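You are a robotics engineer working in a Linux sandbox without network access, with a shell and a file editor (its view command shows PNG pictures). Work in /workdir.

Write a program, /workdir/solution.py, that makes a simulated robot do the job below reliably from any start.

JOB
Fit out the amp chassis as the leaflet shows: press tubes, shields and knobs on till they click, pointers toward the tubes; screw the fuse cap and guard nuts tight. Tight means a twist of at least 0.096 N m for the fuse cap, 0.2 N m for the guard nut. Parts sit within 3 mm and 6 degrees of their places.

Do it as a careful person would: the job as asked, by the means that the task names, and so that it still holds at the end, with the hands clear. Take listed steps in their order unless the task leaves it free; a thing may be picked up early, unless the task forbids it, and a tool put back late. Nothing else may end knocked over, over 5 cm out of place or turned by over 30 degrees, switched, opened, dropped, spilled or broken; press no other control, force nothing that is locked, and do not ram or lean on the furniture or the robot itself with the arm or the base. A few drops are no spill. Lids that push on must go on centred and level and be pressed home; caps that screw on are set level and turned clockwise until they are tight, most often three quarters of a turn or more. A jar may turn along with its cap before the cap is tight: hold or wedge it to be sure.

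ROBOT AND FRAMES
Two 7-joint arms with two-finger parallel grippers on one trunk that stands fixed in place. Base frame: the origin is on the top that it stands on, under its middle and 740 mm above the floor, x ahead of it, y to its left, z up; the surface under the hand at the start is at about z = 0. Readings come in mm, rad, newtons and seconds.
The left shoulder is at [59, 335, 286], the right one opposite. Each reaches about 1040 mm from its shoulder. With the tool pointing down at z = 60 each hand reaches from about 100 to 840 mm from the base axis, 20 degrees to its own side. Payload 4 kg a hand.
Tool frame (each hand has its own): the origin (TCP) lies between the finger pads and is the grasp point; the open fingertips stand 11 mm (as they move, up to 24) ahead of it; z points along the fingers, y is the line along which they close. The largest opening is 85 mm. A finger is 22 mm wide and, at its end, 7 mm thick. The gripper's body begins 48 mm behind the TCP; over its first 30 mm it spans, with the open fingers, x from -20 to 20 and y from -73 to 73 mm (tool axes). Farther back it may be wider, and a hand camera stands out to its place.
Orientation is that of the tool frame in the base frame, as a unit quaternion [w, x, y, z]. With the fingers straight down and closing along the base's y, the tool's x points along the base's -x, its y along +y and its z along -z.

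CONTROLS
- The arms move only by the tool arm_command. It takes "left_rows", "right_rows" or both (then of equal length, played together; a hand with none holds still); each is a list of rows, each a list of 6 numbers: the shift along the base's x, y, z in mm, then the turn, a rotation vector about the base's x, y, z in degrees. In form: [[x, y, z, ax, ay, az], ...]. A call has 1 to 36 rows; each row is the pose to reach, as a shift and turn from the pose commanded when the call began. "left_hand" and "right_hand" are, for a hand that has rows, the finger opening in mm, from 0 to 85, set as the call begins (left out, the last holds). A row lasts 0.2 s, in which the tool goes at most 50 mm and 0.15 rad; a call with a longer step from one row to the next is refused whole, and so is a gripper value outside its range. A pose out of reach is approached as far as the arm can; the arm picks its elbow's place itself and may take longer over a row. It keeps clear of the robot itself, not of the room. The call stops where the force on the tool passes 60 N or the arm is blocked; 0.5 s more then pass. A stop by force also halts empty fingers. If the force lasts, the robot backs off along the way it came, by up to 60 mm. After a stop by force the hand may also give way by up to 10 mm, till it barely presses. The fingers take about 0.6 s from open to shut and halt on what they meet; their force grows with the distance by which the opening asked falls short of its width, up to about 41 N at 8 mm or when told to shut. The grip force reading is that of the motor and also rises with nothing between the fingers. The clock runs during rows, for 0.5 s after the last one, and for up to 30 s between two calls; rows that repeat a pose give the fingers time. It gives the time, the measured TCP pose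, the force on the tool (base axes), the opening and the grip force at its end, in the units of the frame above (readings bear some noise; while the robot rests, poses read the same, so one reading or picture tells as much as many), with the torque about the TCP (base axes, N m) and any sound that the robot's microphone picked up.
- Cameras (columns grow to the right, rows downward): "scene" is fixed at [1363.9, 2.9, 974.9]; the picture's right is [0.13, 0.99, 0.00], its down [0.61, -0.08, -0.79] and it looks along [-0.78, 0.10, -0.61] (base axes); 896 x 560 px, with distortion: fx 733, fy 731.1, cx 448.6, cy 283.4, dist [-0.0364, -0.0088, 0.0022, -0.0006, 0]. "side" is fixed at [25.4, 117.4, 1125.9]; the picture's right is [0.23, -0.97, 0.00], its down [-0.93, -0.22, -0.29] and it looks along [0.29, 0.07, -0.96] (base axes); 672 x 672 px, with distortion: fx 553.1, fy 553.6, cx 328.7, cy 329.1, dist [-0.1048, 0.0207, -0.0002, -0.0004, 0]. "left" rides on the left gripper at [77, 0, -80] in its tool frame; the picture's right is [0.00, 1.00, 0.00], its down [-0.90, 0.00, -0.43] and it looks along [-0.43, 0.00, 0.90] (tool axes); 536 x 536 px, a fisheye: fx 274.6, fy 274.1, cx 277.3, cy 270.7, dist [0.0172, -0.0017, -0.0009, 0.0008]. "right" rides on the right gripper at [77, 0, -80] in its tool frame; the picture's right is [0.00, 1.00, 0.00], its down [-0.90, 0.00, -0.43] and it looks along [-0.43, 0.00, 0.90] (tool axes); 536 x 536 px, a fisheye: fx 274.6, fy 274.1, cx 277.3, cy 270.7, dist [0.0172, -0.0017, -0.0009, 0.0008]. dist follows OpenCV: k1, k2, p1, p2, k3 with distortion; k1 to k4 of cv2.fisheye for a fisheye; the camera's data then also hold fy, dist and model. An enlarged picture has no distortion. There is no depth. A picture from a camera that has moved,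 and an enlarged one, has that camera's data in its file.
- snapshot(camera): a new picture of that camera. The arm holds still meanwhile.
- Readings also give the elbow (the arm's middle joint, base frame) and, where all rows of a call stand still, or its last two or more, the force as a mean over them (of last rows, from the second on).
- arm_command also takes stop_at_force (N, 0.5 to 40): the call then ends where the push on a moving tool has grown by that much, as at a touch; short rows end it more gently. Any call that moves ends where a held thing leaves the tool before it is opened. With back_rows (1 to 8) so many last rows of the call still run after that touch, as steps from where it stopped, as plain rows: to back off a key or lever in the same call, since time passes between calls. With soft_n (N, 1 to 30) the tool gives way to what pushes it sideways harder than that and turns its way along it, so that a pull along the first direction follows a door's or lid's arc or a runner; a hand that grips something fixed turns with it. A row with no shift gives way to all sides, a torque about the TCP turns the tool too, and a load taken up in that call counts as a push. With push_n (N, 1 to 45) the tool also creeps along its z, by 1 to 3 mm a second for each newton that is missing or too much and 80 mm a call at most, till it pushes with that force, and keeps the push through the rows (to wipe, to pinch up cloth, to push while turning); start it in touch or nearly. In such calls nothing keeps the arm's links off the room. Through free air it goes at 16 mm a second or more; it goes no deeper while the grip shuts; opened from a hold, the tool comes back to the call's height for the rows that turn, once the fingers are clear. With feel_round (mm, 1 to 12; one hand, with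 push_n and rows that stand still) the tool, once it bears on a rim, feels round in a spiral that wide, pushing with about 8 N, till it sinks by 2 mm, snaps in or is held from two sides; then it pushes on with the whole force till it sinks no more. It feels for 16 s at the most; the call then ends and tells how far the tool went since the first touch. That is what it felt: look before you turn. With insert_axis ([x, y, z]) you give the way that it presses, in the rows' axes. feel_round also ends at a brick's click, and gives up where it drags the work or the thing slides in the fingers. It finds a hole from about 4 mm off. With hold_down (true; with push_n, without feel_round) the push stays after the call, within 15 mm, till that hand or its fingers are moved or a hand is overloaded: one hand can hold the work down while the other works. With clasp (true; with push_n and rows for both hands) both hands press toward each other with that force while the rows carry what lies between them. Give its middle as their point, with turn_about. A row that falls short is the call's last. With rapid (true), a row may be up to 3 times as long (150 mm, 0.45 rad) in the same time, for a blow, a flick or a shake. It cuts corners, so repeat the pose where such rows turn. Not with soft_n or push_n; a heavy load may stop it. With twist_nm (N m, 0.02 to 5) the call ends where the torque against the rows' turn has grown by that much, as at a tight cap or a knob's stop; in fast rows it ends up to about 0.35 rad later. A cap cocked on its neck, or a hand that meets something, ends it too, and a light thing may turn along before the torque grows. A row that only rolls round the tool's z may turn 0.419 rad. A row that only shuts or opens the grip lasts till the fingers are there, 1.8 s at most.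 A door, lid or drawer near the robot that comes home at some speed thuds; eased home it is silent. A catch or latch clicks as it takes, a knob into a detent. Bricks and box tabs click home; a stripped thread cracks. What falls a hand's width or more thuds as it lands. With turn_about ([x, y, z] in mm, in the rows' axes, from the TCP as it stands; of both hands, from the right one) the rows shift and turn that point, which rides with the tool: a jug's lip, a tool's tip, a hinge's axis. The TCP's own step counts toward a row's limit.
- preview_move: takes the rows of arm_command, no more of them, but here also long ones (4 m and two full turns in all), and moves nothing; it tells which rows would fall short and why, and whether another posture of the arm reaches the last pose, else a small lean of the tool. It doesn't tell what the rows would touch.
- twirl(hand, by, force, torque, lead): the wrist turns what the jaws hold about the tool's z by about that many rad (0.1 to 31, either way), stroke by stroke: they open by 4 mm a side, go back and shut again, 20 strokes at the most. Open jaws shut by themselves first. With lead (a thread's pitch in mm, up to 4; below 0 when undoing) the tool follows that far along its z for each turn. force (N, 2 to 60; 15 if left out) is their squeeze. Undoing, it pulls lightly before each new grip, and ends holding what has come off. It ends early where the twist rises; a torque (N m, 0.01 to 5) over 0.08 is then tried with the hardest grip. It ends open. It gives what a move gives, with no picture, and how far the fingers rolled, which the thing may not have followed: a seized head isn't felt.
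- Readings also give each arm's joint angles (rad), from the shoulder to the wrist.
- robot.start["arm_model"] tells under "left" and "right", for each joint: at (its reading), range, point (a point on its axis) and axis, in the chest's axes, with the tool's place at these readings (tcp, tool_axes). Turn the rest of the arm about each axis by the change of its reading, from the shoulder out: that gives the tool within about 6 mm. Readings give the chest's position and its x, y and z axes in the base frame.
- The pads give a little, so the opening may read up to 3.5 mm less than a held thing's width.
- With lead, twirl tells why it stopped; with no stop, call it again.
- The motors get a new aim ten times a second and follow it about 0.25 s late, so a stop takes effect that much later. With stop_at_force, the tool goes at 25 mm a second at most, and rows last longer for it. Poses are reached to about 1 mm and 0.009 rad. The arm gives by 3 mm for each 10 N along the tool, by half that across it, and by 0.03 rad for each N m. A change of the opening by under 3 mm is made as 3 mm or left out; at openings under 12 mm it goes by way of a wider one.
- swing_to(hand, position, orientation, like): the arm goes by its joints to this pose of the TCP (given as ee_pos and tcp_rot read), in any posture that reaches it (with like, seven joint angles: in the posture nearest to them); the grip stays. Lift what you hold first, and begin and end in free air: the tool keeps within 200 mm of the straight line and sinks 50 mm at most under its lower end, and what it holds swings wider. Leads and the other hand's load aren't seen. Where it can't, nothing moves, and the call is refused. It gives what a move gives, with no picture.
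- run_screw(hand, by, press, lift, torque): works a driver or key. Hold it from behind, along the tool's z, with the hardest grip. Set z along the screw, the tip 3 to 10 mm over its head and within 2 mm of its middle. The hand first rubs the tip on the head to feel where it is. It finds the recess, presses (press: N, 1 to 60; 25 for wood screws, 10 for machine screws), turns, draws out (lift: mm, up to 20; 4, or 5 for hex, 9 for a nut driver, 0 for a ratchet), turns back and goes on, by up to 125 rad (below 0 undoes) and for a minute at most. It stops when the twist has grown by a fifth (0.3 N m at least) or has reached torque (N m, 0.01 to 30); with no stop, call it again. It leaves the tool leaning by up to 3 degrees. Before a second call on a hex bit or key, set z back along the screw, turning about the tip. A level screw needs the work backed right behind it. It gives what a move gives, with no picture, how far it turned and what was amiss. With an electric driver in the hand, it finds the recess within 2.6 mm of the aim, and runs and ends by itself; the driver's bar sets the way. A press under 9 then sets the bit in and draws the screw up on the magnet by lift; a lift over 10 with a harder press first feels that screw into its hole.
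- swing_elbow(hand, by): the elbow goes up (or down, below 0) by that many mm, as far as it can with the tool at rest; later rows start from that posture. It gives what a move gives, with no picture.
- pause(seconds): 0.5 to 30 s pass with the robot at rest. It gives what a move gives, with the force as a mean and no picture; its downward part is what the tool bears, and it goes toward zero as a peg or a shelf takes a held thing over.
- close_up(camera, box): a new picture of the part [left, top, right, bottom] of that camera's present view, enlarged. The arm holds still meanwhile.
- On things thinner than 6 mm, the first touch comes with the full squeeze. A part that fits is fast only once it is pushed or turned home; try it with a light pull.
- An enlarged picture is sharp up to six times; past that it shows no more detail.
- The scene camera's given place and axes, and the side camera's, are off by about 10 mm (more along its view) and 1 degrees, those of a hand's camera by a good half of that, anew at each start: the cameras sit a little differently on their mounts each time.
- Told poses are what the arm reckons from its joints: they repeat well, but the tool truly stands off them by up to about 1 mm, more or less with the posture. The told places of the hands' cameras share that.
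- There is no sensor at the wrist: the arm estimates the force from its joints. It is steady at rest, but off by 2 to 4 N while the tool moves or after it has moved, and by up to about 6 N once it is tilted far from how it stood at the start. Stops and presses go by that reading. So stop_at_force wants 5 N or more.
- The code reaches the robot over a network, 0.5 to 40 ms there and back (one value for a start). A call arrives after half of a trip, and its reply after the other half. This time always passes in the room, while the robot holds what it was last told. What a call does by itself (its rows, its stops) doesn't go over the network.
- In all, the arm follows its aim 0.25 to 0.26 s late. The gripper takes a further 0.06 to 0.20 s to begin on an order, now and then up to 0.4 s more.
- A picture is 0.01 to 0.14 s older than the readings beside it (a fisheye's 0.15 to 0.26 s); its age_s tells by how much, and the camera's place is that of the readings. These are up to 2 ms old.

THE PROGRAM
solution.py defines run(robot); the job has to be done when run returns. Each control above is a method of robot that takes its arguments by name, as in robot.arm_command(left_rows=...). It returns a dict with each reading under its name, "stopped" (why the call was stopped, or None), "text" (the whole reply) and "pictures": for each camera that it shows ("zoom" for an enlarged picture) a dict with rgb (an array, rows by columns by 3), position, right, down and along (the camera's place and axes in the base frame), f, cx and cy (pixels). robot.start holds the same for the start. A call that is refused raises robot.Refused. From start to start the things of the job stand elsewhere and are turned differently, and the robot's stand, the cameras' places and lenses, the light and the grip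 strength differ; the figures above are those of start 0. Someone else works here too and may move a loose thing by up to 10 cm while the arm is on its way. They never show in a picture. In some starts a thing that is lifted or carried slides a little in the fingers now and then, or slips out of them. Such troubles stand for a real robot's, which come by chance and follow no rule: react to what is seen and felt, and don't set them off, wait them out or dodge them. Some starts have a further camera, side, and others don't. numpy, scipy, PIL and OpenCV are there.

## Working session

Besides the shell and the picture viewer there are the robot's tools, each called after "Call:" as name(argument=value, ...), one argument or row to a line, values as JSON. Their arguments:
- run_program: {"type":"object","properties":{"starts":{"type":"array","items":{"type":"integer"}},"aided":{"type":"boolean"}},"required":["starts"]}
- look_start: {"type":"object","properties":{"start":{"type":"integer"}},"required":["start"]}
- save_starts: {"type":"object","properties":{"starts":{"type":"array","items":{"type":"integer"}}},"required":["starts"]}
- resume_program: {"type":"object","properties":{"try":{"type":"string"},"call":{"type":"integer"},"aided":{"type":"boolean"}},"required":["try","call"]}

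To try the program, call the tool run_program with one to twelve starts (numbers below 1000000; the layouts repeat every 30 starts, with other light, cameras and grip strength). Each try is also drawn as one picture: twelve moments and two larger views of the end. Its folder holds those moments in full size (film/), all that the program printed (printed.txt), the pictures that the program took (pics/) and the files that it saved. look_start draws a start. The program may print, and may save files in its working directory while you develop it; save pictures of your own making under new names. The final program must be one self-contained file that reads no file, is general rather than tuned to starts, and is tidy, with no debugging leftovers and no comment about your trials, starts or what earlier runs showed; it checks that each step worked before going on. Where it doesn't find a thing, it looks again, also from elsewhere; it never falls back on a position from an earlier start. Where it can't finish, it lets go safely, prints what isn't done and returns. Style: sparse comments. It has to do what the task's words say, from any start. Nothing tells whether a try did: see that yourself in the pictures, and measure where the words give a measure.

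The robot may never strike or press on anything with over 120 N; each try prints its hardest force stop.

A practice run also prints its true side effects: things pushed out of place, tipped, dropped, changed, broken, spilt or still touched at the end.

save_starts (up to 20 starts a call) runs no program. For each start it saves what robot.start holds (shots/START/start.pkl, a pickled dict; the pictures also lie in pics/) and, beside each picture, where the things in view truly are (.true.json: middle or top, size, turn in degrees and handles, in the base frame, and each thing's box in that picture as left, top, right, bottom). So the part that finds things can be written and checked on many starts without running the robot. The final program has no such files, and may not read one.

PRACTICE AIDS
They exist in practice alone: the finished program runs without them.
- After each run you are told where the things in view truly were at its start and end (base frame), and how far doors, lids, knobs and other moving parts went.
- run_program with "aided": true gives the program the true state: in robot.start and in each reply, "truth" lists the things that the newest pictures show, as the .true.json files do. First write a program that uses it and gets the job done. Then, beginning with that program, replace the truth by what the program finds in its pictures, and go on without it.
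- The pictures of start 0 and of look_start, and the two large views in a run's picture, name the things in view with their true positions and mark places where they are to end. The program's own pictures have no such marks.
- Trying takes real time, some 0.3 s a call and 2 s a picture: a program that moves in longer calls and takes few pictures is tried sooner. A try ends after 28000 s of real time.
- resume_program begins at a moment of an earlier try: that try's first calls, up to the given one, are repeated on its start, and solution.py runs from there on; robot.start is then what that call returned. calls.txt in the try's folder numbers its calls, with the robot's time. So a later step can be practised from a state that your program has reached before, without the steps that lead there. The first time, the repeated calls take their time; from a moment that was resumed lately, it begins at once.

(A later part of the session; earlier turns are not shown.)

```bash
cd /workdir; cat dev/p7_job.py
```

```text
# ---------------------------------------------------------------- the cell

FIXTURES = ("tube tray", "parts tray", "cable tray", "bin", "leaflet")
PATIENCE = 2500


class Cell:
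    """The robot's readings and what is known of the things round it."""

    def __init__(self, robot):
        self.robot, self.now, self.clicked = robot, dict(robot.start), False
        self.fixed = {kind: Thing(kind, np.eye(4)) for kind in ("table", "room", "trunk", "unseen")}
        self.loose, self.done, self.rested, self.missed, self.rng = [], [], [], [], np.random.default_rng(0)
        self.lost, self.busy, self.failures, self.pushes = None, None, 0, 0
        self.arms = [Arm(self, name) for name in HANDS]

    def call(self, name, **arguments):
        try:
            reply = getattr(self.robot, name)(**arguments)
        except self.robot.Refused as refusal:
            raise Trouble(f"{name} was refused: {refusal}") from None
        self.now.update(reply)
        self.clicked |= bool(re.search("heard:.*(snap|click)", reply["text"]))
        return reply

    @property
    def chassis(self):
        return self.fixed["chassis"]

    def seated(self, kind, place):
        return Thing(kind, self.chassis.pose @ frame((*place, SEATS[kind].home)))

    @property
    def things(self):
        return [*self.fixed.values(), *self.loose, *(arm.column for arm in self.arms), *(self.seated(*step) for step in self.done)]

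    def besides(self, part):
        return [thing for thing in self.things if thing is not part]

    def make_way(self, arm):
        self.busy = arm
        for other in self.arms:
            if other is not arm and norm(other.q - other.parked) > 0.15:
                other.travel(other.parked)

    def arm_near(self, point):
        return self.arms[int(point[1] < 0)]

    def survey(self):
        """Find the chassis, set both cameras true by it, and find everything else."""
        arms, views = sorted(self.arms, key=lambda arm: abs(arm.pose[1, 3])), []
        for _ in range(3):
            views += arms[0].look([(290, y, 50) for y in (-110, 0, 110)], 370, views, 180)
            chassis = find_flat("chassis", views)
            if chassis and fit(chassis, views, FLAT, reaches=(25, 18, 12, 8, 5), arm=arms[0]).sureness > 0.3:
                break
        else:
            raise Trouble("the chassis is not to be seen")
        self.fixed["chassis"], views = chassis, []
        for arm in arms:
            self.calibrate(arm, arm is arms[0])
            views += self.sweep(arm)
        for kind in FIXTURES:
            if not self.locate(kind, views):
                views += [view for arm in arms for view in self.sweep(arm, views)]
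                self.locate(kind, views)
        del self.fixed["unseen"]
        self.take_in(views)

    def locate(self, kind, views):
        """Find a fixture; whether the views bear it out well."""
        others = [self.fixed[other] for other in ("chassis", *FIXTURES) if other in self.fixed and other != kind]
        if fixture := find_flat(kind, views, 0, others):
            self.fixed[kind] = fit(fixture, views, FLAT, reaches=(20, 12, 8, 5, 4))
        return fixture and fixture.sureness > 0.08

    def calibrate(self, arm, first):
        targets = apply(self.chassis.pose, [(0, 90, 60), (-40, 0, 60), (20, 90, 60), (-50, -70, 60)] * 2)
        seen = Thing("chassis", self.chassis.pose)
        fit(seen, arm.look(targets, 250), FLAT, reaches=(22, 16, 12, 8, 5, 4, 3, 3), arm=arm)
        if first:
            self.chassis.pose = seen.pose
        arm.shift += self.chassis.pose[:3, 3] - seen.pose[:3, 3]

    def sweep(self, arm, earlier=(), distance=380):
        x, y = self.chassis.pose[:2, 3]
        places = [(-150, 60), (20, 20), (150, 150), (160, 330), (120, 480), (0, 500), (-160, 470), (0, 330), (-170, 250), (0, 230)]
        places = np.array(places) + self.rng.normal(0, 60 * bool(self.failures), (len(places), 2))
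        return arm.look([(max(x + a, 130), y + arm.side * b, 10) for a, b in places], distance, earlier, 180)

    def take_in(self, views, near=UP, radius=70):
        """Add what the views show to the loose parts, and forget what was known near a point."""
        seated, fixed, fresh = [self.seated(*step) for step in self.done], list(self.fixed.values()), []
        for part in sorted((p for kind in PARTS for p in find_parts(kind, views, fixed)), key=lambda part: -part.sureness):
            if clearance(part.middle[None, None], 0, fixed)[0] > -2 and not any(same_place(part, t) for t in seated + fresh):
                fresh.append(part)
        kept = [part for part in self.loose if norm(part.middle - near) > radius]
        fresh = [part for part in fresh if not any(same_place(part, t) for t in kept)]
        self.loose = kept + [part for part in fresh if borne(part, fixed + seated + kept + fresh)]

    def inspect(self, point, distance=200, radius=70):
        """Look at a point from three sides, and after failures from more."""
        views = self.arm_near(point).look([point] * (3 + min(self.failures, 2)), distance)
        self.take_in(views, point, radius * (len(views) > 1))
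        return views

    def left(self, kind):
        return PARTS[kind] - sum(step[0] == kind for step in self.done)

    def likely(self, kind):
        """The loose parts of a kind, no more of them than there can be."""
        return sorted((part for part in self.loose if part.kind == kind), key=lambda part: -part.sureness)[:self.left(kind)]

    def seek(self, kind, near, wanted=1, sweeps=4):
        """Look about, first near a point, till so many loose parts of the kind are known."""
        arms, views = sorted(self.arms, key=lambda arm: arm is not self.arm_near(near)), []
        if len(self.likely(kind)) < wanted:
            self.inspect(near, 300)
        for distance, arm in list(itertools.product((380, 270), arms))[:sweeps]:
            if len(self.likely(kind)) < wanted:
                views += self.sweep(arm, views, distance)
                self.take_in(views[-20:], near, 0)
        return self.likely(kind)

    def find(self, kind):
        """A loose part of the kind, seen from close by; the uppermost comes first."""
        where = self.chassis.middle
        for _ in range(4):
            if not (parts := self.seek(kind, where)):
                break
            guess = max(parts, key=lambda part: part.middle[2] + 30 * self.failures * self.rng.random())
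            if part := self.closer(guess):
                return part
            where = guess.middle
        raise Trouble(f"no {kind} is to be found")

    def closer(self, part):
        self.inspect(part.middle, 300 if part.kind == "guard" else 200)
        least = max(SURE - 0.05 * (self.failures + (part.kind == "knob")), FAINT)
        seen = [p for p in self.loose if p.kind == part.kind and p.sureness > least and norm(p.middle - part.middle) < 50]
        return min(seen, key=lambda p: norm(p.middle - part.middle), default=None)

    def check_seat(self, home):
        """Look whether the chassis has moved, and what lies about a seat."""
        seen = fit(Thing("chassis", self.chassis.pose), self.inspect(home.middle, 250, 0), FLAT, reaches=(12, 8, 5, 4, 3))
        if seen.sureness > 0.4 and norm(apply(seen.pose @ inv(self.chassis.pose), home.middle) - home.middle) > 2:
            self.chassis.pose = seen.pose

    def in_seat(self, home):
        """The loose part, if any, that is in a seat or in the way to it."""
        skin = apply(home.pose, home.skin())
        gaps = {part: part.distance(skin).min() for kind in PARTS for part in self.likely(kind) if part.middle[2] > DECK}
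        return min((part for part in gaps if gaps[part] < 15), key=gaps.get, default=None)

    def grasps(self, part, shaky=False):
        """After failures the order is shuffled, and grasps like those that missed come late."""
        options = grasps(part, self.besides(part), shaky or self.failures > 1)
        luck = {id(grasp.hold): self.rng.normal(0, 0.3 * min(self.failures, 3)) for grasp in options}
        costs = [grasp.cost + luck[id(grasp.hold)] + 4 * sum(alike(grasp.tool, T) for T in self.missed) for grasp in options]
        return [options[k]._replace(cost=costs[k]) for k in np.argsort(costs)]


def alike(A, B):
    return norm(A[:3, 3] - B[:3, 3]) < 12 and A[:3, 2] @ B[:3, 2] > 0.98 and abs(A[:3, 1] @ B[:3, 1]) > 0.9


def borne(part, things):
    """Whether something is near enough to a part to bear it."""
    return clearance(apply(part.pose, part.skin())[None], 0, [t for t in things if t is not part])[0] < 9


def same_place(a, b):
    if a.kind == b.kind == "guard":
        return True
    return min(a.distance(b.middle[None])[0], b.distance(a.middle[None])[0]) < 2


# ---------------------------------------------------------------- handling

def pick(cell, plan):
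    arm, part, grasp, hold = plan.arm, plan.part, plan.grasp, plan.grasp.hold
    cell.make_way(arm)
    arm.grip(grasp.opening)
    arm.travel(picking(arm, grasp, arm.obstacles(part), plan.onward)[0])
    view = arm.picture(part.middle, {"guard": 180, **dict.fromkeys(SMALL, 80)}.get(part.kind, 130)).suited(part.kind)
    seen = fit(Thing(part.kind, part.pose), [view], vec(0.3, 0.3, 0.01, 1e-4, 1e-4, 0.005), reaches=(5, 4, 3))
    if seen.sureness < FAINT and not cell.failures:
        raise Trouble(f"the {part.kind} is not where it was")
    tool = seen.pose @ inv(part.pose) @ grasp.tool if seen.sureness > SURE and norm(seen.middle - part.middle) < 6 else grasp.tool
    arm.line(backed(tool, 45))
    before = arm.read("force")
    # A fuse that lies flat is so thin that the pads have to touch the ground.
    for _ in range(2):
        if not arm.line(lifted(tool, -1.5 * (part.kind == "fuse" and part.axis[2] < 0.5)), step=3, stop_at_force=7):
            break
    if reached := norm(arm.pose[:3, 3] - tool[:3, 3]) < 2.5:
        arm.grip(hold.width - 10)
    if not reached or not max(-5, -hold.width / 2) < arm.width - hold.width < 3.5 or norm(arm.read("force") - before) > 12:
        cell.missed.append(tool)
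        let_go(arm, grasp.opening)
        raise Trouble(f"the fingers missed the {part.kind}")
    cell.loose.remove(part)
    off, arm.held, arm.gripped = inv(arm.pose) @ tool, part, arm.width
    arm.in_hand = frame(off[:3, 3] * (1, 0, 1), turn(rotvec(off[:3, :3]) * (0, 1, 0))) @ hold.pose
    if arm.line(lifted(arm.aim, 70), step=5, stop_at_force=40 if part.kind == "knob" else 25):
        let_go(arm, grasp.opening)
        raise Trouble(f"the {part.kind} does not come up")


def let_go(arm, opening=None):
    if arm.held:
        arm.held.pose = arm.load
        arm.cell.loose.append(arm.held)
    arm.held = None
    arm.grip(opening or arm.width + PLAY + 1)
    arm.line(backed(arm.aim, 60), step=10)


def bring(arm, goal):
    """Carry the held part to above the goal; the tool's pose at the goal."""
    _, tool, q = placing(arm, Hold(arm.in_hand, arm.gripped, 0, 0), goal, arm.obstacles(), 0.3)
    arm.travel(q)
    return tool


def put_down(arm, goal):
    tool = bring(arm, goal)
    arm.sink(lifted(tool, -hand_gap(tool[None], arm.width + PLAY, arm.cell.things)[0]))
    let_go(arm)


def push(cell, part, yielding=()):
    """Shove the part to where it can be grasped; whether there was a way."""
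    if not (found := best_push(cell.arms, part, cell.besides(part), yielding, cell.pushes)):
        return False
    arm, q, start, stroke, rolls = found
    cell.pushes += 1
    cell.make_way(arm)
    arm.grip(0)
    arm.travel(q)
    arm.line(backed(start, 45))
    stopped = arm.line(lifted(start, -6 * rolls), step=3, stop_at_force=6)
    if rolls:
        arm.line(shifted(arm.aim, stroke), step=3, push_n=5)
    elif not stopped:
        arm.line(shifted(start, stroke), step=4, stop_at_force=15)
    went = (arm.pose[:3, 3] - start[:3, 3]) * (1, 1, 0)
    part.pose = shifted(part.pose, went / (1 + rolls))
    arm.line(backed(shifted(arm.aim, -2 * (not rolls) * unit(stroke)), 60), step=10)
    if norm(went) < norm(stroke) / 2:
        raise Trouble(f"the {part.kind} does not give way")
    return True


def relocate(cell, part, goal=None, shaky=False):
    """Put the part somewhere else, best so that it can go on from there to the goal; whether there was a way."""
    things, options, ways = cell.besides(part), cell.grasps(part, shaky), []
    for rest in itertools.chain(rests(part, cell.arms, things), as_it_is(part, cell.arms, things)) if options else ():
        tried = any(norm(T - rest.poses[0]).max() < 0.5 for T in cell.rested)
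        if not tried and (plan := best_plan(cell.arms, part, options, rest, things, 6)):
            ways.append((plan, rest))
            if goal is None or leads_on(cell, Thing(part.kind, rest.poses[0]), goal, things):
                del ways[:-1]
                break
    if ways:
        plan, rest = ways[0]
        pick(cell, plan)
        cell.rested.append(rest.poses[0])
        put_down(plan.arm, rest)
    return bool(ways)


def make_room(cell, part, goal=None):
    """Move a part that cannot be taken as it lies, or else one of its neighbours."""
    if relocate(cell, part, goal) or push(cell, part) or relocate(cell, part, goal, True):
        return
    skin = apply(part.pose, part.skin())
    near = sorted((t for t in cell.loose if t is not part and t.distance(skin).min() < 70), key=lambda t: t.distance(skin).min())[:3]
    if any((seen := cell.closer(other)) and (relocate(cell, seen) or push(cell, seen)) for other in near):
        return
    if not any((seen := cell.closer(other)) and push(cell, seen, cell.loose) for other in [part, *near]):
        raise Trouble("there is no way to take the next part")


def leads_on(cell, part, goal, things):
    if part.axis[2] < 0.5 and goal.slant < 60:
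        goal = next(rests(part, cell.arms, things))
    return best_plan(cell.arms, part, grasps(part, things), goal, things, 1)


def recover(cell):
    """After trouble, put down what a hand holds, and look for what has slipped out."""
    for arm in cell.arms:
        if part := arm.held:
            arm.line(lifted(arm.aim, 30), step=10, stop_at_force=15)
            part.pose, hold = arm.load, Hold(arm.in_hand, arm.gripped, 0, 0)
            goals = itertools.chain(rests(part, cell.arms, cell.things), as_it_is(part, cell.arms, cell.things))
            if goal := next((goal for goal in goals if placing(arm, hold, goal, arm.obstacles())[0] < np.inf), None):
                put_down(arm, goal)
            else:
                arm.sink(lifted(arm.aim, -part.middle[2]))
                let_go(arm)
    if part := cell.lost:
        cell.lost = None
        cell.seek(part.kind, part.middle * (1, 1, 0) + 40 * UP, cell.left(part.kind), 1)


# ---------------------------------------------------------------- fitting

def insert(cell, arm, kind, goal):
    """Lower the held part into its seat; where it catches on the rim, feel round for the hole."""
    seat = SEATS[kind]
    rest = lifted(bring(arm, goal), seat.rest - seat.home)
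    cell.clicked, caught = False, (seat.ledge - seat.rest) / 2
    depth = 6 if kind == "guard nut" else 3
    if (high := arm.sink(lifted(rest, -depth)) - depth) > caught:
        arm.through([arm.aim] * 3, push_n=10, feel_round=4, insert_axis=[0, 0, -1])
        high = arm.sink(lifted(arm.aim, rest[2, 3] - depth - arm.aim[2, 3])) - depth
    # A nut that is upside down goes too deep.
    if flipped := kind == "guard nut" and high < -2.5:
        arm.in_hand = arm.in_hand @ frame((0, 0, 17), DOWN)
    if flipped or high > caught:
        arm.line(lifted(rest, goal.rise), step=5, stop_at_force=15)
        raise Trouble(f"the {kind} does not go into its seat")


def come_over(cell, part, goal, level, width):
    """Bring the better hand to above a part in its seat; the arm, and the tool's pose with the fingertips at a level on the part."""
    things, plans = cell.besides(part), []
    for arm, slant in itertools.product(cell.arms, (0, 9, -9)):
        hold = Hold(frame((0, 0, tip(width)), turn((0, 1, 0), slant)) @ frame((0, 0, level), DOWN), width, 0, 0)
        cost, tool, q = placing(arm, hold, goal, things + arm.other.aside, 0.5)
        plans.append((cost + abs(slant) / 3 + arm.misses + norm(arm.pose[:3, 3] - part.middle) / 300, arm, tool, q))
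    _, arm, tool, q = min(plans, key=lambda plan: plan[0])
    cell.make_way(arm)
    arm.grip(width and width + PLAY + 1)
    arm.travel(q)
    return arm, tool


def press_on_top(cell, part, home):
    arm, tool = come_over(cell, part, Goal(home.pose @ spins(15), 25), home.high[2] + 2, 0)
    arm.sink(lifted(tool, -4))
    arm.press(52)
    arm.line(backed(arm.aim, 60))
    if not cell.clicked:
        raise Trouble(f"the {part.kind} does not click")


def screw(cell, part, home, fresh):
    """Run the part down stroke by stroke, the last ones slowly, till the pads slip on it against a full twist."""
    seat, width = SEATS[part.kind], BANDS[part.kind][0][2]
    goal, opening, thread = Goal(home.pose @ spins(6), 35, screwed=True), width + PLAY + 1, 360 * (seat.rest - seat.home)
    arm, tool = come_over(cell, part, goal, 6.5, width)
    things, ends = arm.obstacles(part), []
    for way in (-5, 5):
        end, q = 3 * way, arm.kin.track(arm.q, tool)[0]
        while abs(end) < 75:
            q, reached = arm.kin.track(q, pose := goal.rolled(tool, end + way))
            if not (reached and arm.kin.spans(pose)) or arm.kin.slack(q) < 0.1 or hand_gap(pose[None], opening, things)[0] < 0.5:
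                break
            end += way
        ends.append(end)

    def roll(start, end, step, jaws):
        arm.through([goal.rolled(tool, by) for by in np.linspace(start, end, int(abs(end - start) / step) + 2)[1:]], jaws)
        return arm.read("ft_torque")[2]

    (back, forth), at, turned, twists = ends, 0, 0, []
    try:
        free = not arm.line(tool, step=4, stop_at_force=9)
        while free and turned < thread + 1080 and sum(twists[-3:]) < 3 * TIGHT:
            roll(at, back, 8, opening)
            slow = turned >= fresh * thread
            at = min(forth, back + 60) if slow else forth
            twist = roll(back, at, 2 if slow else 8, 0)
            turned, free = turned + at - back, abs(arm.width - width) < 4
            if slow:
                arm.grip(opening)
                twists.append(free * (twist - arm.read("ft_torque")[2]))
    finally:
        let_go(arm, opening)
    if sum(twists[-3:]) < 3 * TIGHT:
        raise Trouble(f"the {part.kind} does not get tight")


def sits(part, home):
    off = inv(home.pose) @ part.pose
    turned = part.kind == "knob" and abs(yaw_of(off)) > 5
    return norm(off[:2, 3]) < 3 and angle(off[:3, 2], UP) < 9 and -4 < off[2, 3] < 10 and not turned


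def check_pointer(cell, part, home):
    """A knob clicks on whichever way it points."""
    views = [view.suited("knob") for view in cell.arm_near(home.middle).look([home.middle] * 3, 200)]
    guesses = [Thing("knob", T) for T in home.pose @ spins(30) if len(views) > 1]
    seen = max((fit(guess, views, vec(1, 1, 1, 0.01, 0.01, 1)) for guess in guesses), key=lambda guess: guess.sureness, default=None)
    if seen and seen.sureness > SURE and not sits(seen, home):
        part.pose = seen.pose
        raise Trouble("the knob points the wrong way")


def install(cell, kind, place):
    """One attempt at a step: it ends with the step done, with a part moved to a better place, or in trouble."""
    if cell.failures:
        cell.check_seat(cell.seated(kind, place))
    seat, home = SEATS[kind], cell.seated(kind, place)
    goal, part = Goal(home.pose @ symmetries(kind), seat.over - seat.home, seat.slant), cell.in_seat(home)
    cell.clicked = False
    if fresh := not (part and part.kind == kind and kind in THREADED + CLICKING and sits(part, home) and cell.failures % 2):
        part = part and cell.closer(part) or cell.find(kind)
        if part.kind != kind:
            return make_room(cell, part)
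        if cell.failures % 4 == 3 and push(cell, part):
            raise Trouble(f"the {kind} had to be moved")
        if not (plan := best_plan(cell.arms, part, cell.grasps(part), goal, cell.besides(part))):
            return make_room(cell, part, goal)
        pick(cell, plan)
        insert(cell, plan.arm, kind, goal)
        if kind in CLICKING:
            plan.arm.press(28)
        let_go(plan.arm)
    if kind in THREADED:
        screw(cell, part, home, fresh)
    if kind in CLICKING and not cell.clicked:
        press_on_top(cell, part, home)
    if kind == "knob":
        check_pointer(cell, part, home)
    cell.loose.remove(part)
    cell.done.append((kind, place))


def carry_out(cell, step):
    """Attempt a step till it is done, within a limit of time."""
    start, cell.failures, cell.pushes, cell.rested, cell.missed = cell.now["t"], 0, 0, [], []
    for arm in cell.arms:
        arm.misses = 0
    for _ in range(24):
        if step in cell.done or cell.now["t"] > start + PATIENCE:
            break
        try:
            recover(cell)
            install(cell, *step)
        except Trouble as trouble:
            print(trouble)
            cell.failures += 1
            cell.busy.misses += 1
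    return step in cell.done


def run(robot):
    cell = Cell(robot)
    steps = [(kind, place) for kind, seat in SEATS.items() for place in seat.places]
    try:
        cell.survey()
        all(carry_out(cell, step) for step in steps)
        recover(cell)
        cell.make_way(None)
    except Trouble as trouble:
        print(trouble)
    missing = [kind for kind, place in steps if (kind, place) not in cell.done]
    print("Not done: " + ", ".join(missing) if missing else "All parts are fitted.")
```

```bash
cd /workdir; cat dev/p6_plan.py
```

```text
# ---------------------------------------------------------------- plans

# In the leaflet's order: places on the chassis, then heights of the part's foot: when it is home, where it rests before
# it is pressed or screwed, where it may catch on a ledge, and from where it is lowered; last, the tool's greatest slant.
Seat = collections.namedtuple("Seat", "places home rest ledge over slant")
SEATS = {"power tube": Seat(OCTALS[1::-1], 55.5, 56.5, 66, 84, 62), "rectifier": Seat(OCTALS[2:], 55.5, 56.5, 66, 84, 62),
         "guard": Seat(OCTALS[1:2], 54.5, 54.5, 68, 175, 0), "guard nut": Seat(STUDS, 56.5, 62.5, 74, 90, 45),
         "preamp tube": Seat(COLLARS, 55.5, 56.5, 66, 88, 62), "shield": Seat(COLLARS, 55, 56, 70, 130, 62),
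         "fuse": Seat([HOLDER], 63, 63, 72, 90, 62), "fuse cap": Seat([HOLDER], 68.5, 71.5, 77.5, 100, 52),
         "knob": Seat(SHAFTS, 58.5, 59.5, 69, 86, 30)}
THREADED, CLICKING, TIGHT = ("guard nut", "fuse cap"), ("power tube", "rectifier", "preamp tube", "shield", "knob"), 0.21

# Where the pads may close: lowest and highest point along the axis, width, cost, and turns about the axis.
BANDS = {"power tube": [(39, 80, 29.5, 0, [0]), (14, 36, 32.6, 1, [0])],
         "rectifier": [(52, 78, 37.6, 0, [0]), (14, 37, 32.6, 1, [0])],
         "preamp tube": [(9, 47, 21, 0, [0])], "shield": [(16, 60, 31.5, 0, [0]), (1, 18, 32, 2, [0])],
         "guard nut": [(7, 13, 25, 0, [0]), (2, 9, 25, 2, [0])],
         "fuse cap": [(4, 23, 24.4, 0, [0])], "fuse": [(18, 32, 6, 0, [0])], "guard": [(99, 115, 46, 0, [90])],
         "knob": [(14, 21, 11.2, 0, [0, 180]), (2, 12, 23, 1, [0, 25, -25, 180, 155, 205]), (6, 21, 32, 3, [90, 270])]}

PLAY, SHAKY = 8, 10

# A hold is a part's pose in the tool frame.
Hold = collections.namedtuple("Hold", "pose width slant cost")
Grasp = collections.namedtuple("Grasp", "cost hold tool opening reached")
Plan = collections.namedtuple("Plan", "cost arm part grasp onward")


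class Goal:
    """The poses of a part that will do, and how far it is lowered to them."""

    def __init__(self, poses, rise=30, slant=180, screwed=False):
        self.poses, self.rise, self.slant, self.screwed, self.ways = poses, rise, slant, screwed, {}

    def rolled(self, T, degrees):
        """The pose turned clockwise about the upright through the goal."""
        middle = self.poses[0, :3, 3]
        return frame(middle, turn(UP, -degrees)) @ frame(-middle) @ T


def backed(T, by):
    return T @ frame((0, 0, -by))


def lifted(T, by):
    return frame((0, 0, by)) @ T


def tilt(T):
    return angle(T[..., :3, 2], -UP)


def symmetries(kind):
    turns = spins({"knob": 360, "guard": 180, "guard nut": 6}.get(kind, 15))
    return np.vstack([turns, turns @ frame((0, 0, 32), DOWN)]) if kind == "fuse" else turns


def hand_gap(poses, width, things):
    """The least gap between the gripper and the things, for each tool pose."""
    balls = hand_balls(round(min(width, 85)))
    return clearance(balls[:, :3] @ poses[..., :3, :3].swapaxes(-1, -2) + poses[..., None, :3, 3], balls[:, 3], things, 8)


@functools.cache
def holds(kind):
    """Ways to hold a part: by its sides, with the tool at a slant to its axis, or by its ends."""
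    out, part = [], Thing(kind, np.eye(4))
    slants = (15, 30, 38, 45, 52, 60, 75, 90, 110, 135, 150, 165)[:0 if kind == "guard" else 8 if kind in SMALL else None]
    for low, high, width, extra, turns in BANDS[kind]:
        heights, end = np.linspace(low, high, 30), tip(width)
        levels = np.linspace(low + 4, high - 4, int((high - low) / 14) + 2 - (high - low < 11))
        for slant, depth, level, yaw in itertools.product((0, *slants, *-vec(*slants)), (3.5, 7, 13), levels, turns):
            R = turn((0, 1, 0), slant) @ DOWN @ turn(UP, yaw)
            T = frame(vec(0, 0, end - depth) - R @ (3 * (kind == "knob" and yaw % 180 == 90), 0, level), R)
            x, _, z = apply(T, heights[:, None] * UP).T
            touch = heights[(np.abs(x) < 10) & (z < end - 1.5) & (z > end - 36)]
            if len(touch) and np.ptp(touch) > min(11, 0.55 * (high - low)):
                short = 1 - min(1, np.ptp(touch) / min(24, high - low))
                uneven = abs(touch.mean() - part.high[2] * 0.6) / 40 + min(abs(slant), 30) / (15 if kind in SMALL else 60)
                out.append(Hold(T, width, abs(slant), extra + 2 * short + uneven))
    for side, level in itertools.product((-1, 1), (29, 26, 22)) if kind == "fuse" else ():
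        R = turn((0, 1, 0), 60 * side) @ DOWN
        out.append(Hold(frame(vec(-11 * side, 0, tip(6)) - R @ (1.9 * side, 0, level), R), 6, 60, 9 - level / 8))
    if part.high[2] < 70:
        for depth, aside, yaw in itertools.product((4, 8, 14), (0, -4, 4, -8, 8), range(0, 360, 45) if kind == "knob" else (0, 7.5)):
            R = turn((1, 0, 0), 90) @ turn(UP, yaw)
            T = frame(vec(aside, 0, tip(part.high[2]) - depth) - R @ part.middle, R)
            out.append(Hold(T, part.high[2], 180, 2.5 + abs(aside) / 6 + 3 / depth + SHAKY * (kind == "preamp tube")))
    return [hold for hold in out if hand_gap(inv(hold.pose)[None], hold.width + 1, [part])[0] > -1.2]


def low_holds(part):
    """Ways to hold a small part that has tumbled: the pads close level and reach down to the ground."""
    P, out = apply(part.pose, np.vstack([points for _, points in PIECES[part.kind]])), []
    along = np.degrees(np.arctan2(part.axis[1], part.axis[0]))
    for yaw in range(0, 360, 30 if part.axis[2] < -0.95 else 90 if abs(part.axis[2]) < 0.2 else 180):
        level = flat_frame(*part.middle[:2], along + yaw, P[:, 2].min())
        L = apply(inv(level), P)
        low, high = L[:, 1].min(), L[:, 1].max()
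        touches = [np.linspace(side, side[::-1], 9).reshape(-1, 3) for side in (L[L[:, 1] < low + 0.7], L[L[:, 1] > high - 0.7])]
        for lean, aside, up in itertools.product(range(-56, 57, 8), range(-12, 13, 3), (1.3, 3.5)):
            tips = frame((aside, (low + high) / 2, up + 11 * abs(np.sin(np.radians(lean)))), turn((0, 1, 0), lean) @ DOWN)
            inside = [apply(inv(tips), touch) for touch in touches]
            cover = min(np.clip(np.minimum(11 - np.abs(x), -z) / min(4, part.high[1]), 0, 1).mean() for x, _, z in map(np.transpose, inside))
            if cover > 0.2:
                T = inv(level @ backed(tips, tip(high - low))) @ part.pose
                out.append(Hold(T, high - low, 180 if abs(T[1, 2]) > 0.7 else angle(T[:3, 2], -UP), 7 - 6 * cover))
    return out


def grasps(part, things, shaky=False):
    """Tool poses that hold the part and keep clear of the things, the best first."""
    pose = part.pose if part.kind in ("knob", "guard") else axis_frame(part.pose[:3, 3], part.axis)
    tumbled = part.kind in SMALL and part.axis[2] < 0.5
    usual = [h for h in holds(part.kind) if (shaky or h.cost < SHAKY) and not (tumbled and part.kind == "knob" and h.width == 32)]
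    options = clear_grasps(pose @ symmetries(part.kind), usual, things)
    # A part that has tumbled turns into line as the pads close on it.
    for skew, ways in itertools.product((0, 0.2, -0.2), [low_holds(part)] if tumbled else []):
        options += clear_grasps(nudged(part.pose, vec(0, 0, 0, 0, 0, skew), part.middle)[None], ways, things, 10 * abs(skew))
    return sorted(options, key=lambda grasp: grasp.cost)


def clear_grasps(poses, ways, things, penalty=0):
    out = []
    for width, group in itertools.groupby(ways, lambda hold: hold.width):
        group = list(group)
        T = poses @ np.array([inv(hold.pose) for hold in group])[:, None]
        which, _ = keep = np.nonzero((tilt(T) < 57) & (np.abs(T[..., 2, 1]) < 0.55) & (backed(T, -tip(width))[..., 2, 3] > 1))
        T = T[keep]
        shut = hand_gap(T, width, things)
        which, T, shut = which[shut > 1], T[shut > 1], shut[shut > 1]
        for margin, extra in ((14, penalty), (6, penalty + 0.8)):
            gap = np.minimum(shut, hand_gap(T, width + margin, things))
            cost = extra + 0.5 * np.maximum(0, 4 - gap) + 2 * np.abs(T[:, 2, 1]) + tilt(T) / 80
            out += [Grasp(c + group[k].cost, group[k], t, width + margin, {}) for c, k, t, g in zip(cost, which, T, gap) if g > 1]
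            which, T, shut = which[gap < 3], T[gap < 3], shut[gap < 3]
    return out


def picking(arm, grasp, things, onward=None):
    """The posture from which the arm makes the grasp, best near the one that it goes on to, and its cost."""
    T = grasp.tool
    q, cost = arm.posture([backed(T, 60), T, lifted(T, 70)], things, onward)
    for move, width in ((backed, grasp.opening), (lifted, grasp.hold.width)):
        if q is None or hand_gap(np.array([move(T, by) for by in (6, 15, 30, 45, 60)]), width, things).min() < 0.8:
            return None, np.inf
    return q, cost


def placing(arm, hold, goal, things, least=1.5):
    """The cost, tool pose and first posture with which the arm best lowers a held part to the goal and lets go."""
    T = goal.poses @ inv(hold.pose)
    cost = tilt(T) / 80 + (angle(goal.poses[:, :3, 2], goal.poses[0, :3, 2]) / 18) ** 2
    room = np.where((tilt(T) < 68) & arm.kin.spans(T), 8.0, -9)
    moves = [(lifted, goal.rise * k / 4, 0) for k in range(5)] + [(backed, by, PLAY) for by in (0, 12, 25, 60)]
    for move, by, wider in moves + [(goal.rolled, by, PLAY) for by in (20, -20)] * goal.screwed:
        if (ok := room > least).any():
            room[ok] = np.minimum(room[ok], hand_gap(move(T[ok], by), hold.width + wider, things))
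    cost, options = cost + 0.3 * (8 - room), []
    for k in [k for k in np.argsort(cost) if room[k] > least][:24]:
        after = [goal.rolled(T[k], by) for by in (25, 0, -25)] if goal.screwed else [backed(T[k], 60)]
        q, effort = arm.posture([lifted(T[k], goal.rise), T[k], *after], things)
        options.append((cost[k] + effort, T[k], q))
    return min(options, key=lambda option: option[0], default=(np.inf, None, None))


def best_plan(arms, part, options, goal, things, enough=12):
    """The arm and the grasp that best take the part to the goal, or None."""
    plans, tries = [], collections.Counter()
    for grasp, arm in itertools.product(options, arms):
        hold, key = grasp.hold, (arm, grasp.hold.pose.tobytes())
        if hold.slant > goal.slant or tries[key] > 24 or goal.ways.get(key, [0])[0] == np.inf or not arm.kin.spans(grasp.tool):
            continue
        if grasp.reached.get(arm) is False or tilt(goal.poses @ inv(hold.pose)).min() > 68:
            continue
        tries[key] += 1
        around = things + arm.other.aside
        grasp.reached[arm] = grasp.reached.get(arm) or picking(arm, grasp, around)[0] is not None
        if grasp.reached[arm]:
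            cost, _, onward = goal.ways[key] = goal.ways.get(key) or placing(arm, hold, goal, around)
            if cost < np.inf:
                cost += picking(arm, grasp, around, onward)[1]
                plans.append(Plan(grasp.cost + 0.6 * cost + 0.8 * arm.misses, arm, part, grasp, onward))
        if len(plans) == enough or tries.total() > (120 if plans else 800):
            break
    return min(plans, key=lambda plan: plan.cost, default=None)


def free_spots(near, radius, arms, things):
    """Flat and open places on the table or the felt: some near a point, then some within easy reach of both arms."""
    x, y = next(t for t in things if t.kind == "chassis").pose[:2, 3]
    P = np.array(list(itertools.product(np.arange(130, x + 260, 20), np.arange(y - 480, y + 481, 20), (0, 8))))
    probe = np.vstack([ring(radius * s, 12) for s in (0.3, 0.65, 1)])
    for height, wanted in ((3, 1), (-1.5, -1)):
        gap = np.min([t.distance(P[:, None] + probe + height * UP, 5) for t in things], 0)
        P = P[(wanted * gap > 1).all(1)]
    room = np.min([t.distance(P + 110 * UP, 120) for t in things], 0)
    strain = np.array([np.maximum(0, np.abs(norm(P - arm.kin.shoulder * (1, 1, 0)) - 440) - 130) / 40 for arm in arms])
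    spots = []
    for cost, count in ((norm(P - near) / 150 + strain.min(0), 3), (norm(P - near) / 400 + 2 * strain.max(0), 6)):
        for p in P[np.argsort(cost - room / 20)]:
            spots += [p] * (len(spots) < count and all(norm(p - other) > 90 for other in spots))
    return spots


def rests(part, arms, things):
    """Goals for putting a part down: standing if it can stand, else lying, best with its top toward a shoulder."""
    length, radius = part.high[2], part.high[1]
    spots = free_spots(part.middle, max(length / 2, radius) + 22, arms, things)
    # A squat part rights itself when it is let go at a lean.
    leans = [frame((0, 0, up), turn(axis, lean)) for lean, up in ((20, 4.5), (35, 8), (35, 14), (45, 12)) for axis in ring(1, 8)]
    upright = np.vstack([spins(15) @ lean for lean in (np.eye(4), *leans * (part.kind in SMALL))])
    yield from (Goal(frame(p) @ upright, slant=110) for p in spots * (part.kind in STANDING))
    lean = {"knob": 125, "guard nut": 82}.get(part.kind, 90)
    lying = np.array([frame((0, 0, radius), turn((0, 1, 0), lean)) @ flat_frame(0, 0, roll, -length / 2) for roll in rolls(part.kind)])
    for aside, (x, y, z) in itertools.product((0, 50, -50, 100, -100, 180), spots * (part.kind != "guard")):
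        yield loosely(flat_frame(x, y, np.degrees(np.arctan2(335 * np.sign(y) - y, 59 - x)) + aside, z) @ lying, part)


def as_it_is(part, arms, things):
    """Goals for putting a part down the way up that it is."""
    lowest = apply(part.pose, part.skin())[:, 2].min()
    spots = free_spots(part.middle, max(part.high[2] / 2, part.high[1]) + 22, arms, things)
    for p, turned in itertools.product(spots, spins(60)):
        yield loosely(frame(p) @ turned @ spins(15)[[0, 1, -1]] @ shifted(part.pose, -vec(*part.middle[:2], lowest)), part)


def loosely(poses, part):
    return Goal(np.vstack([lifted(poses, by) for by in ((0, 5, 11) if part.kind in SMALL else (0, 3))]))


def pushes(part, way, length):
    """First tool poses and strokes with which shut fingers move the part: from behind, or rolling it by its top."""
    skin, across = apply(part.pose, part.skin()), np.cross(UP, way)
    rear = skin[skin @ way < (skin @ way).min() + 4].mean(0)
    rear += way * ((skin - rear) @ way).min()
    leans = (0, 14, -14, 28, -28)
    for lean, pitch, aside, yaw in itertools.product(leans, leans, (0, 5, -5, 10, -10), (0, 90, 180, 270)):
        room = 17 if yaw % 180 else 14
        point = vec(*rear[:2], max(rear[2] - 5, 3) + np.hypot(lean, pitch) / 5) - room * way + aside * across
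        T = tool_frame(point, turn(way, lean) @ turn(across, pitch) @ -UP, turn(UP, yaw) @ way)
        yield abs(aside) / 4 + np.hypot(lean, pitch) / 24, backed(T, tip(0)), way * (length + room - 11), False
    if length < 20 and abs(part.axis[2]) < 0.2 and abs(part.axis @ way) < 0.3:
        for lean, facing in itertools.product(leans, (1, -1)):
            T = tool_frame(part.middle + UP * (part.high[1] + 2.5 + abs(lean) / 8) - 8 * way, turn(way, lean) @ -UP, facing * across)
            yield 1.5 + abs(lean) / 24, backed(T, tip(0)), 2 * length * way, True


def best_push(arms, part, things, yielding, before):
    """An arm, its first posture, and a push that takes the part to where it can be grasped; longer after pushes before."""
    skin, firm = apply(part.pose, part.skin()), [t for t in things if t not in yielding]
    if clearance(np.array([[part.middle, part.pose[:3, 3]]]), 0, firm)[0] < -2.5:
        return None
    wall = min((t for t in firm if t.kind != "table"), key=lambda t: t.distance(skin).min())
    lines = [part.axis, np.cross(part.axis, UP)] if part.axis[2] < 0.5 else []
    lines += [w for w in wall.pose[:3, :2].T if all(4 < angle(w, line) < 176 for line in lines)]
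    for length, line, sense in itertools.product(np.roll((15, 30, 50, 75, 105, 140, 180), -before), lines, (1, -1)):
        way, steps = sense * unit(line * (1, 1, 0)), np.linspace(0, 1, length // 8 + 2)
        swept = skin + length * steps[:, None, None] * way
        hit = [t for t in things if t.distance(swept).min() < min(t.distance(skin).min(), 0) - 2]
        if any(t in firm for t in hit):
            continue
        costs, starts, strokes, rolls = map(np.array, zip(*pushes(part, way, length)))
        room = np.full(len(starts), 4.0)
        for by, s, near in [(by, 0, [part, *things]) for by in (0, 10, 25, 45)] + [(0, s, firm) for s in steps]:
            T = backed(starts, by)
            T[:, :3, 3] += s * strokes
            room[room > 1] = np.minimum(room[room > 1], hand_gap(T[room > 1], 0, near))
        order = [k for k in np.argsort(costs - room) if room[k] > 1][:40]
        staying = [t for t in things if t not in hit]
        after = grasps(Thing(part.kind, shifted(part.pose, length * way)), staying)[:60] if order else []
        if sum(picking(arm, grasp, staying + arm.other.aside)[1] < np.inf for grasp in after for arm in arms) < 4:
            continue
        for k, arm in itertools.product(order, arms):
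            end = shifted(starts[k], strokes[k])
            q = arm.posture([backed(starts[k], 60), starts[k], end, backed(end, 60)], things + arm.other.aside)[0]
            if q is not None:
                return arm, q, starts[k], strokes[k], rolls[k]
    return None
```

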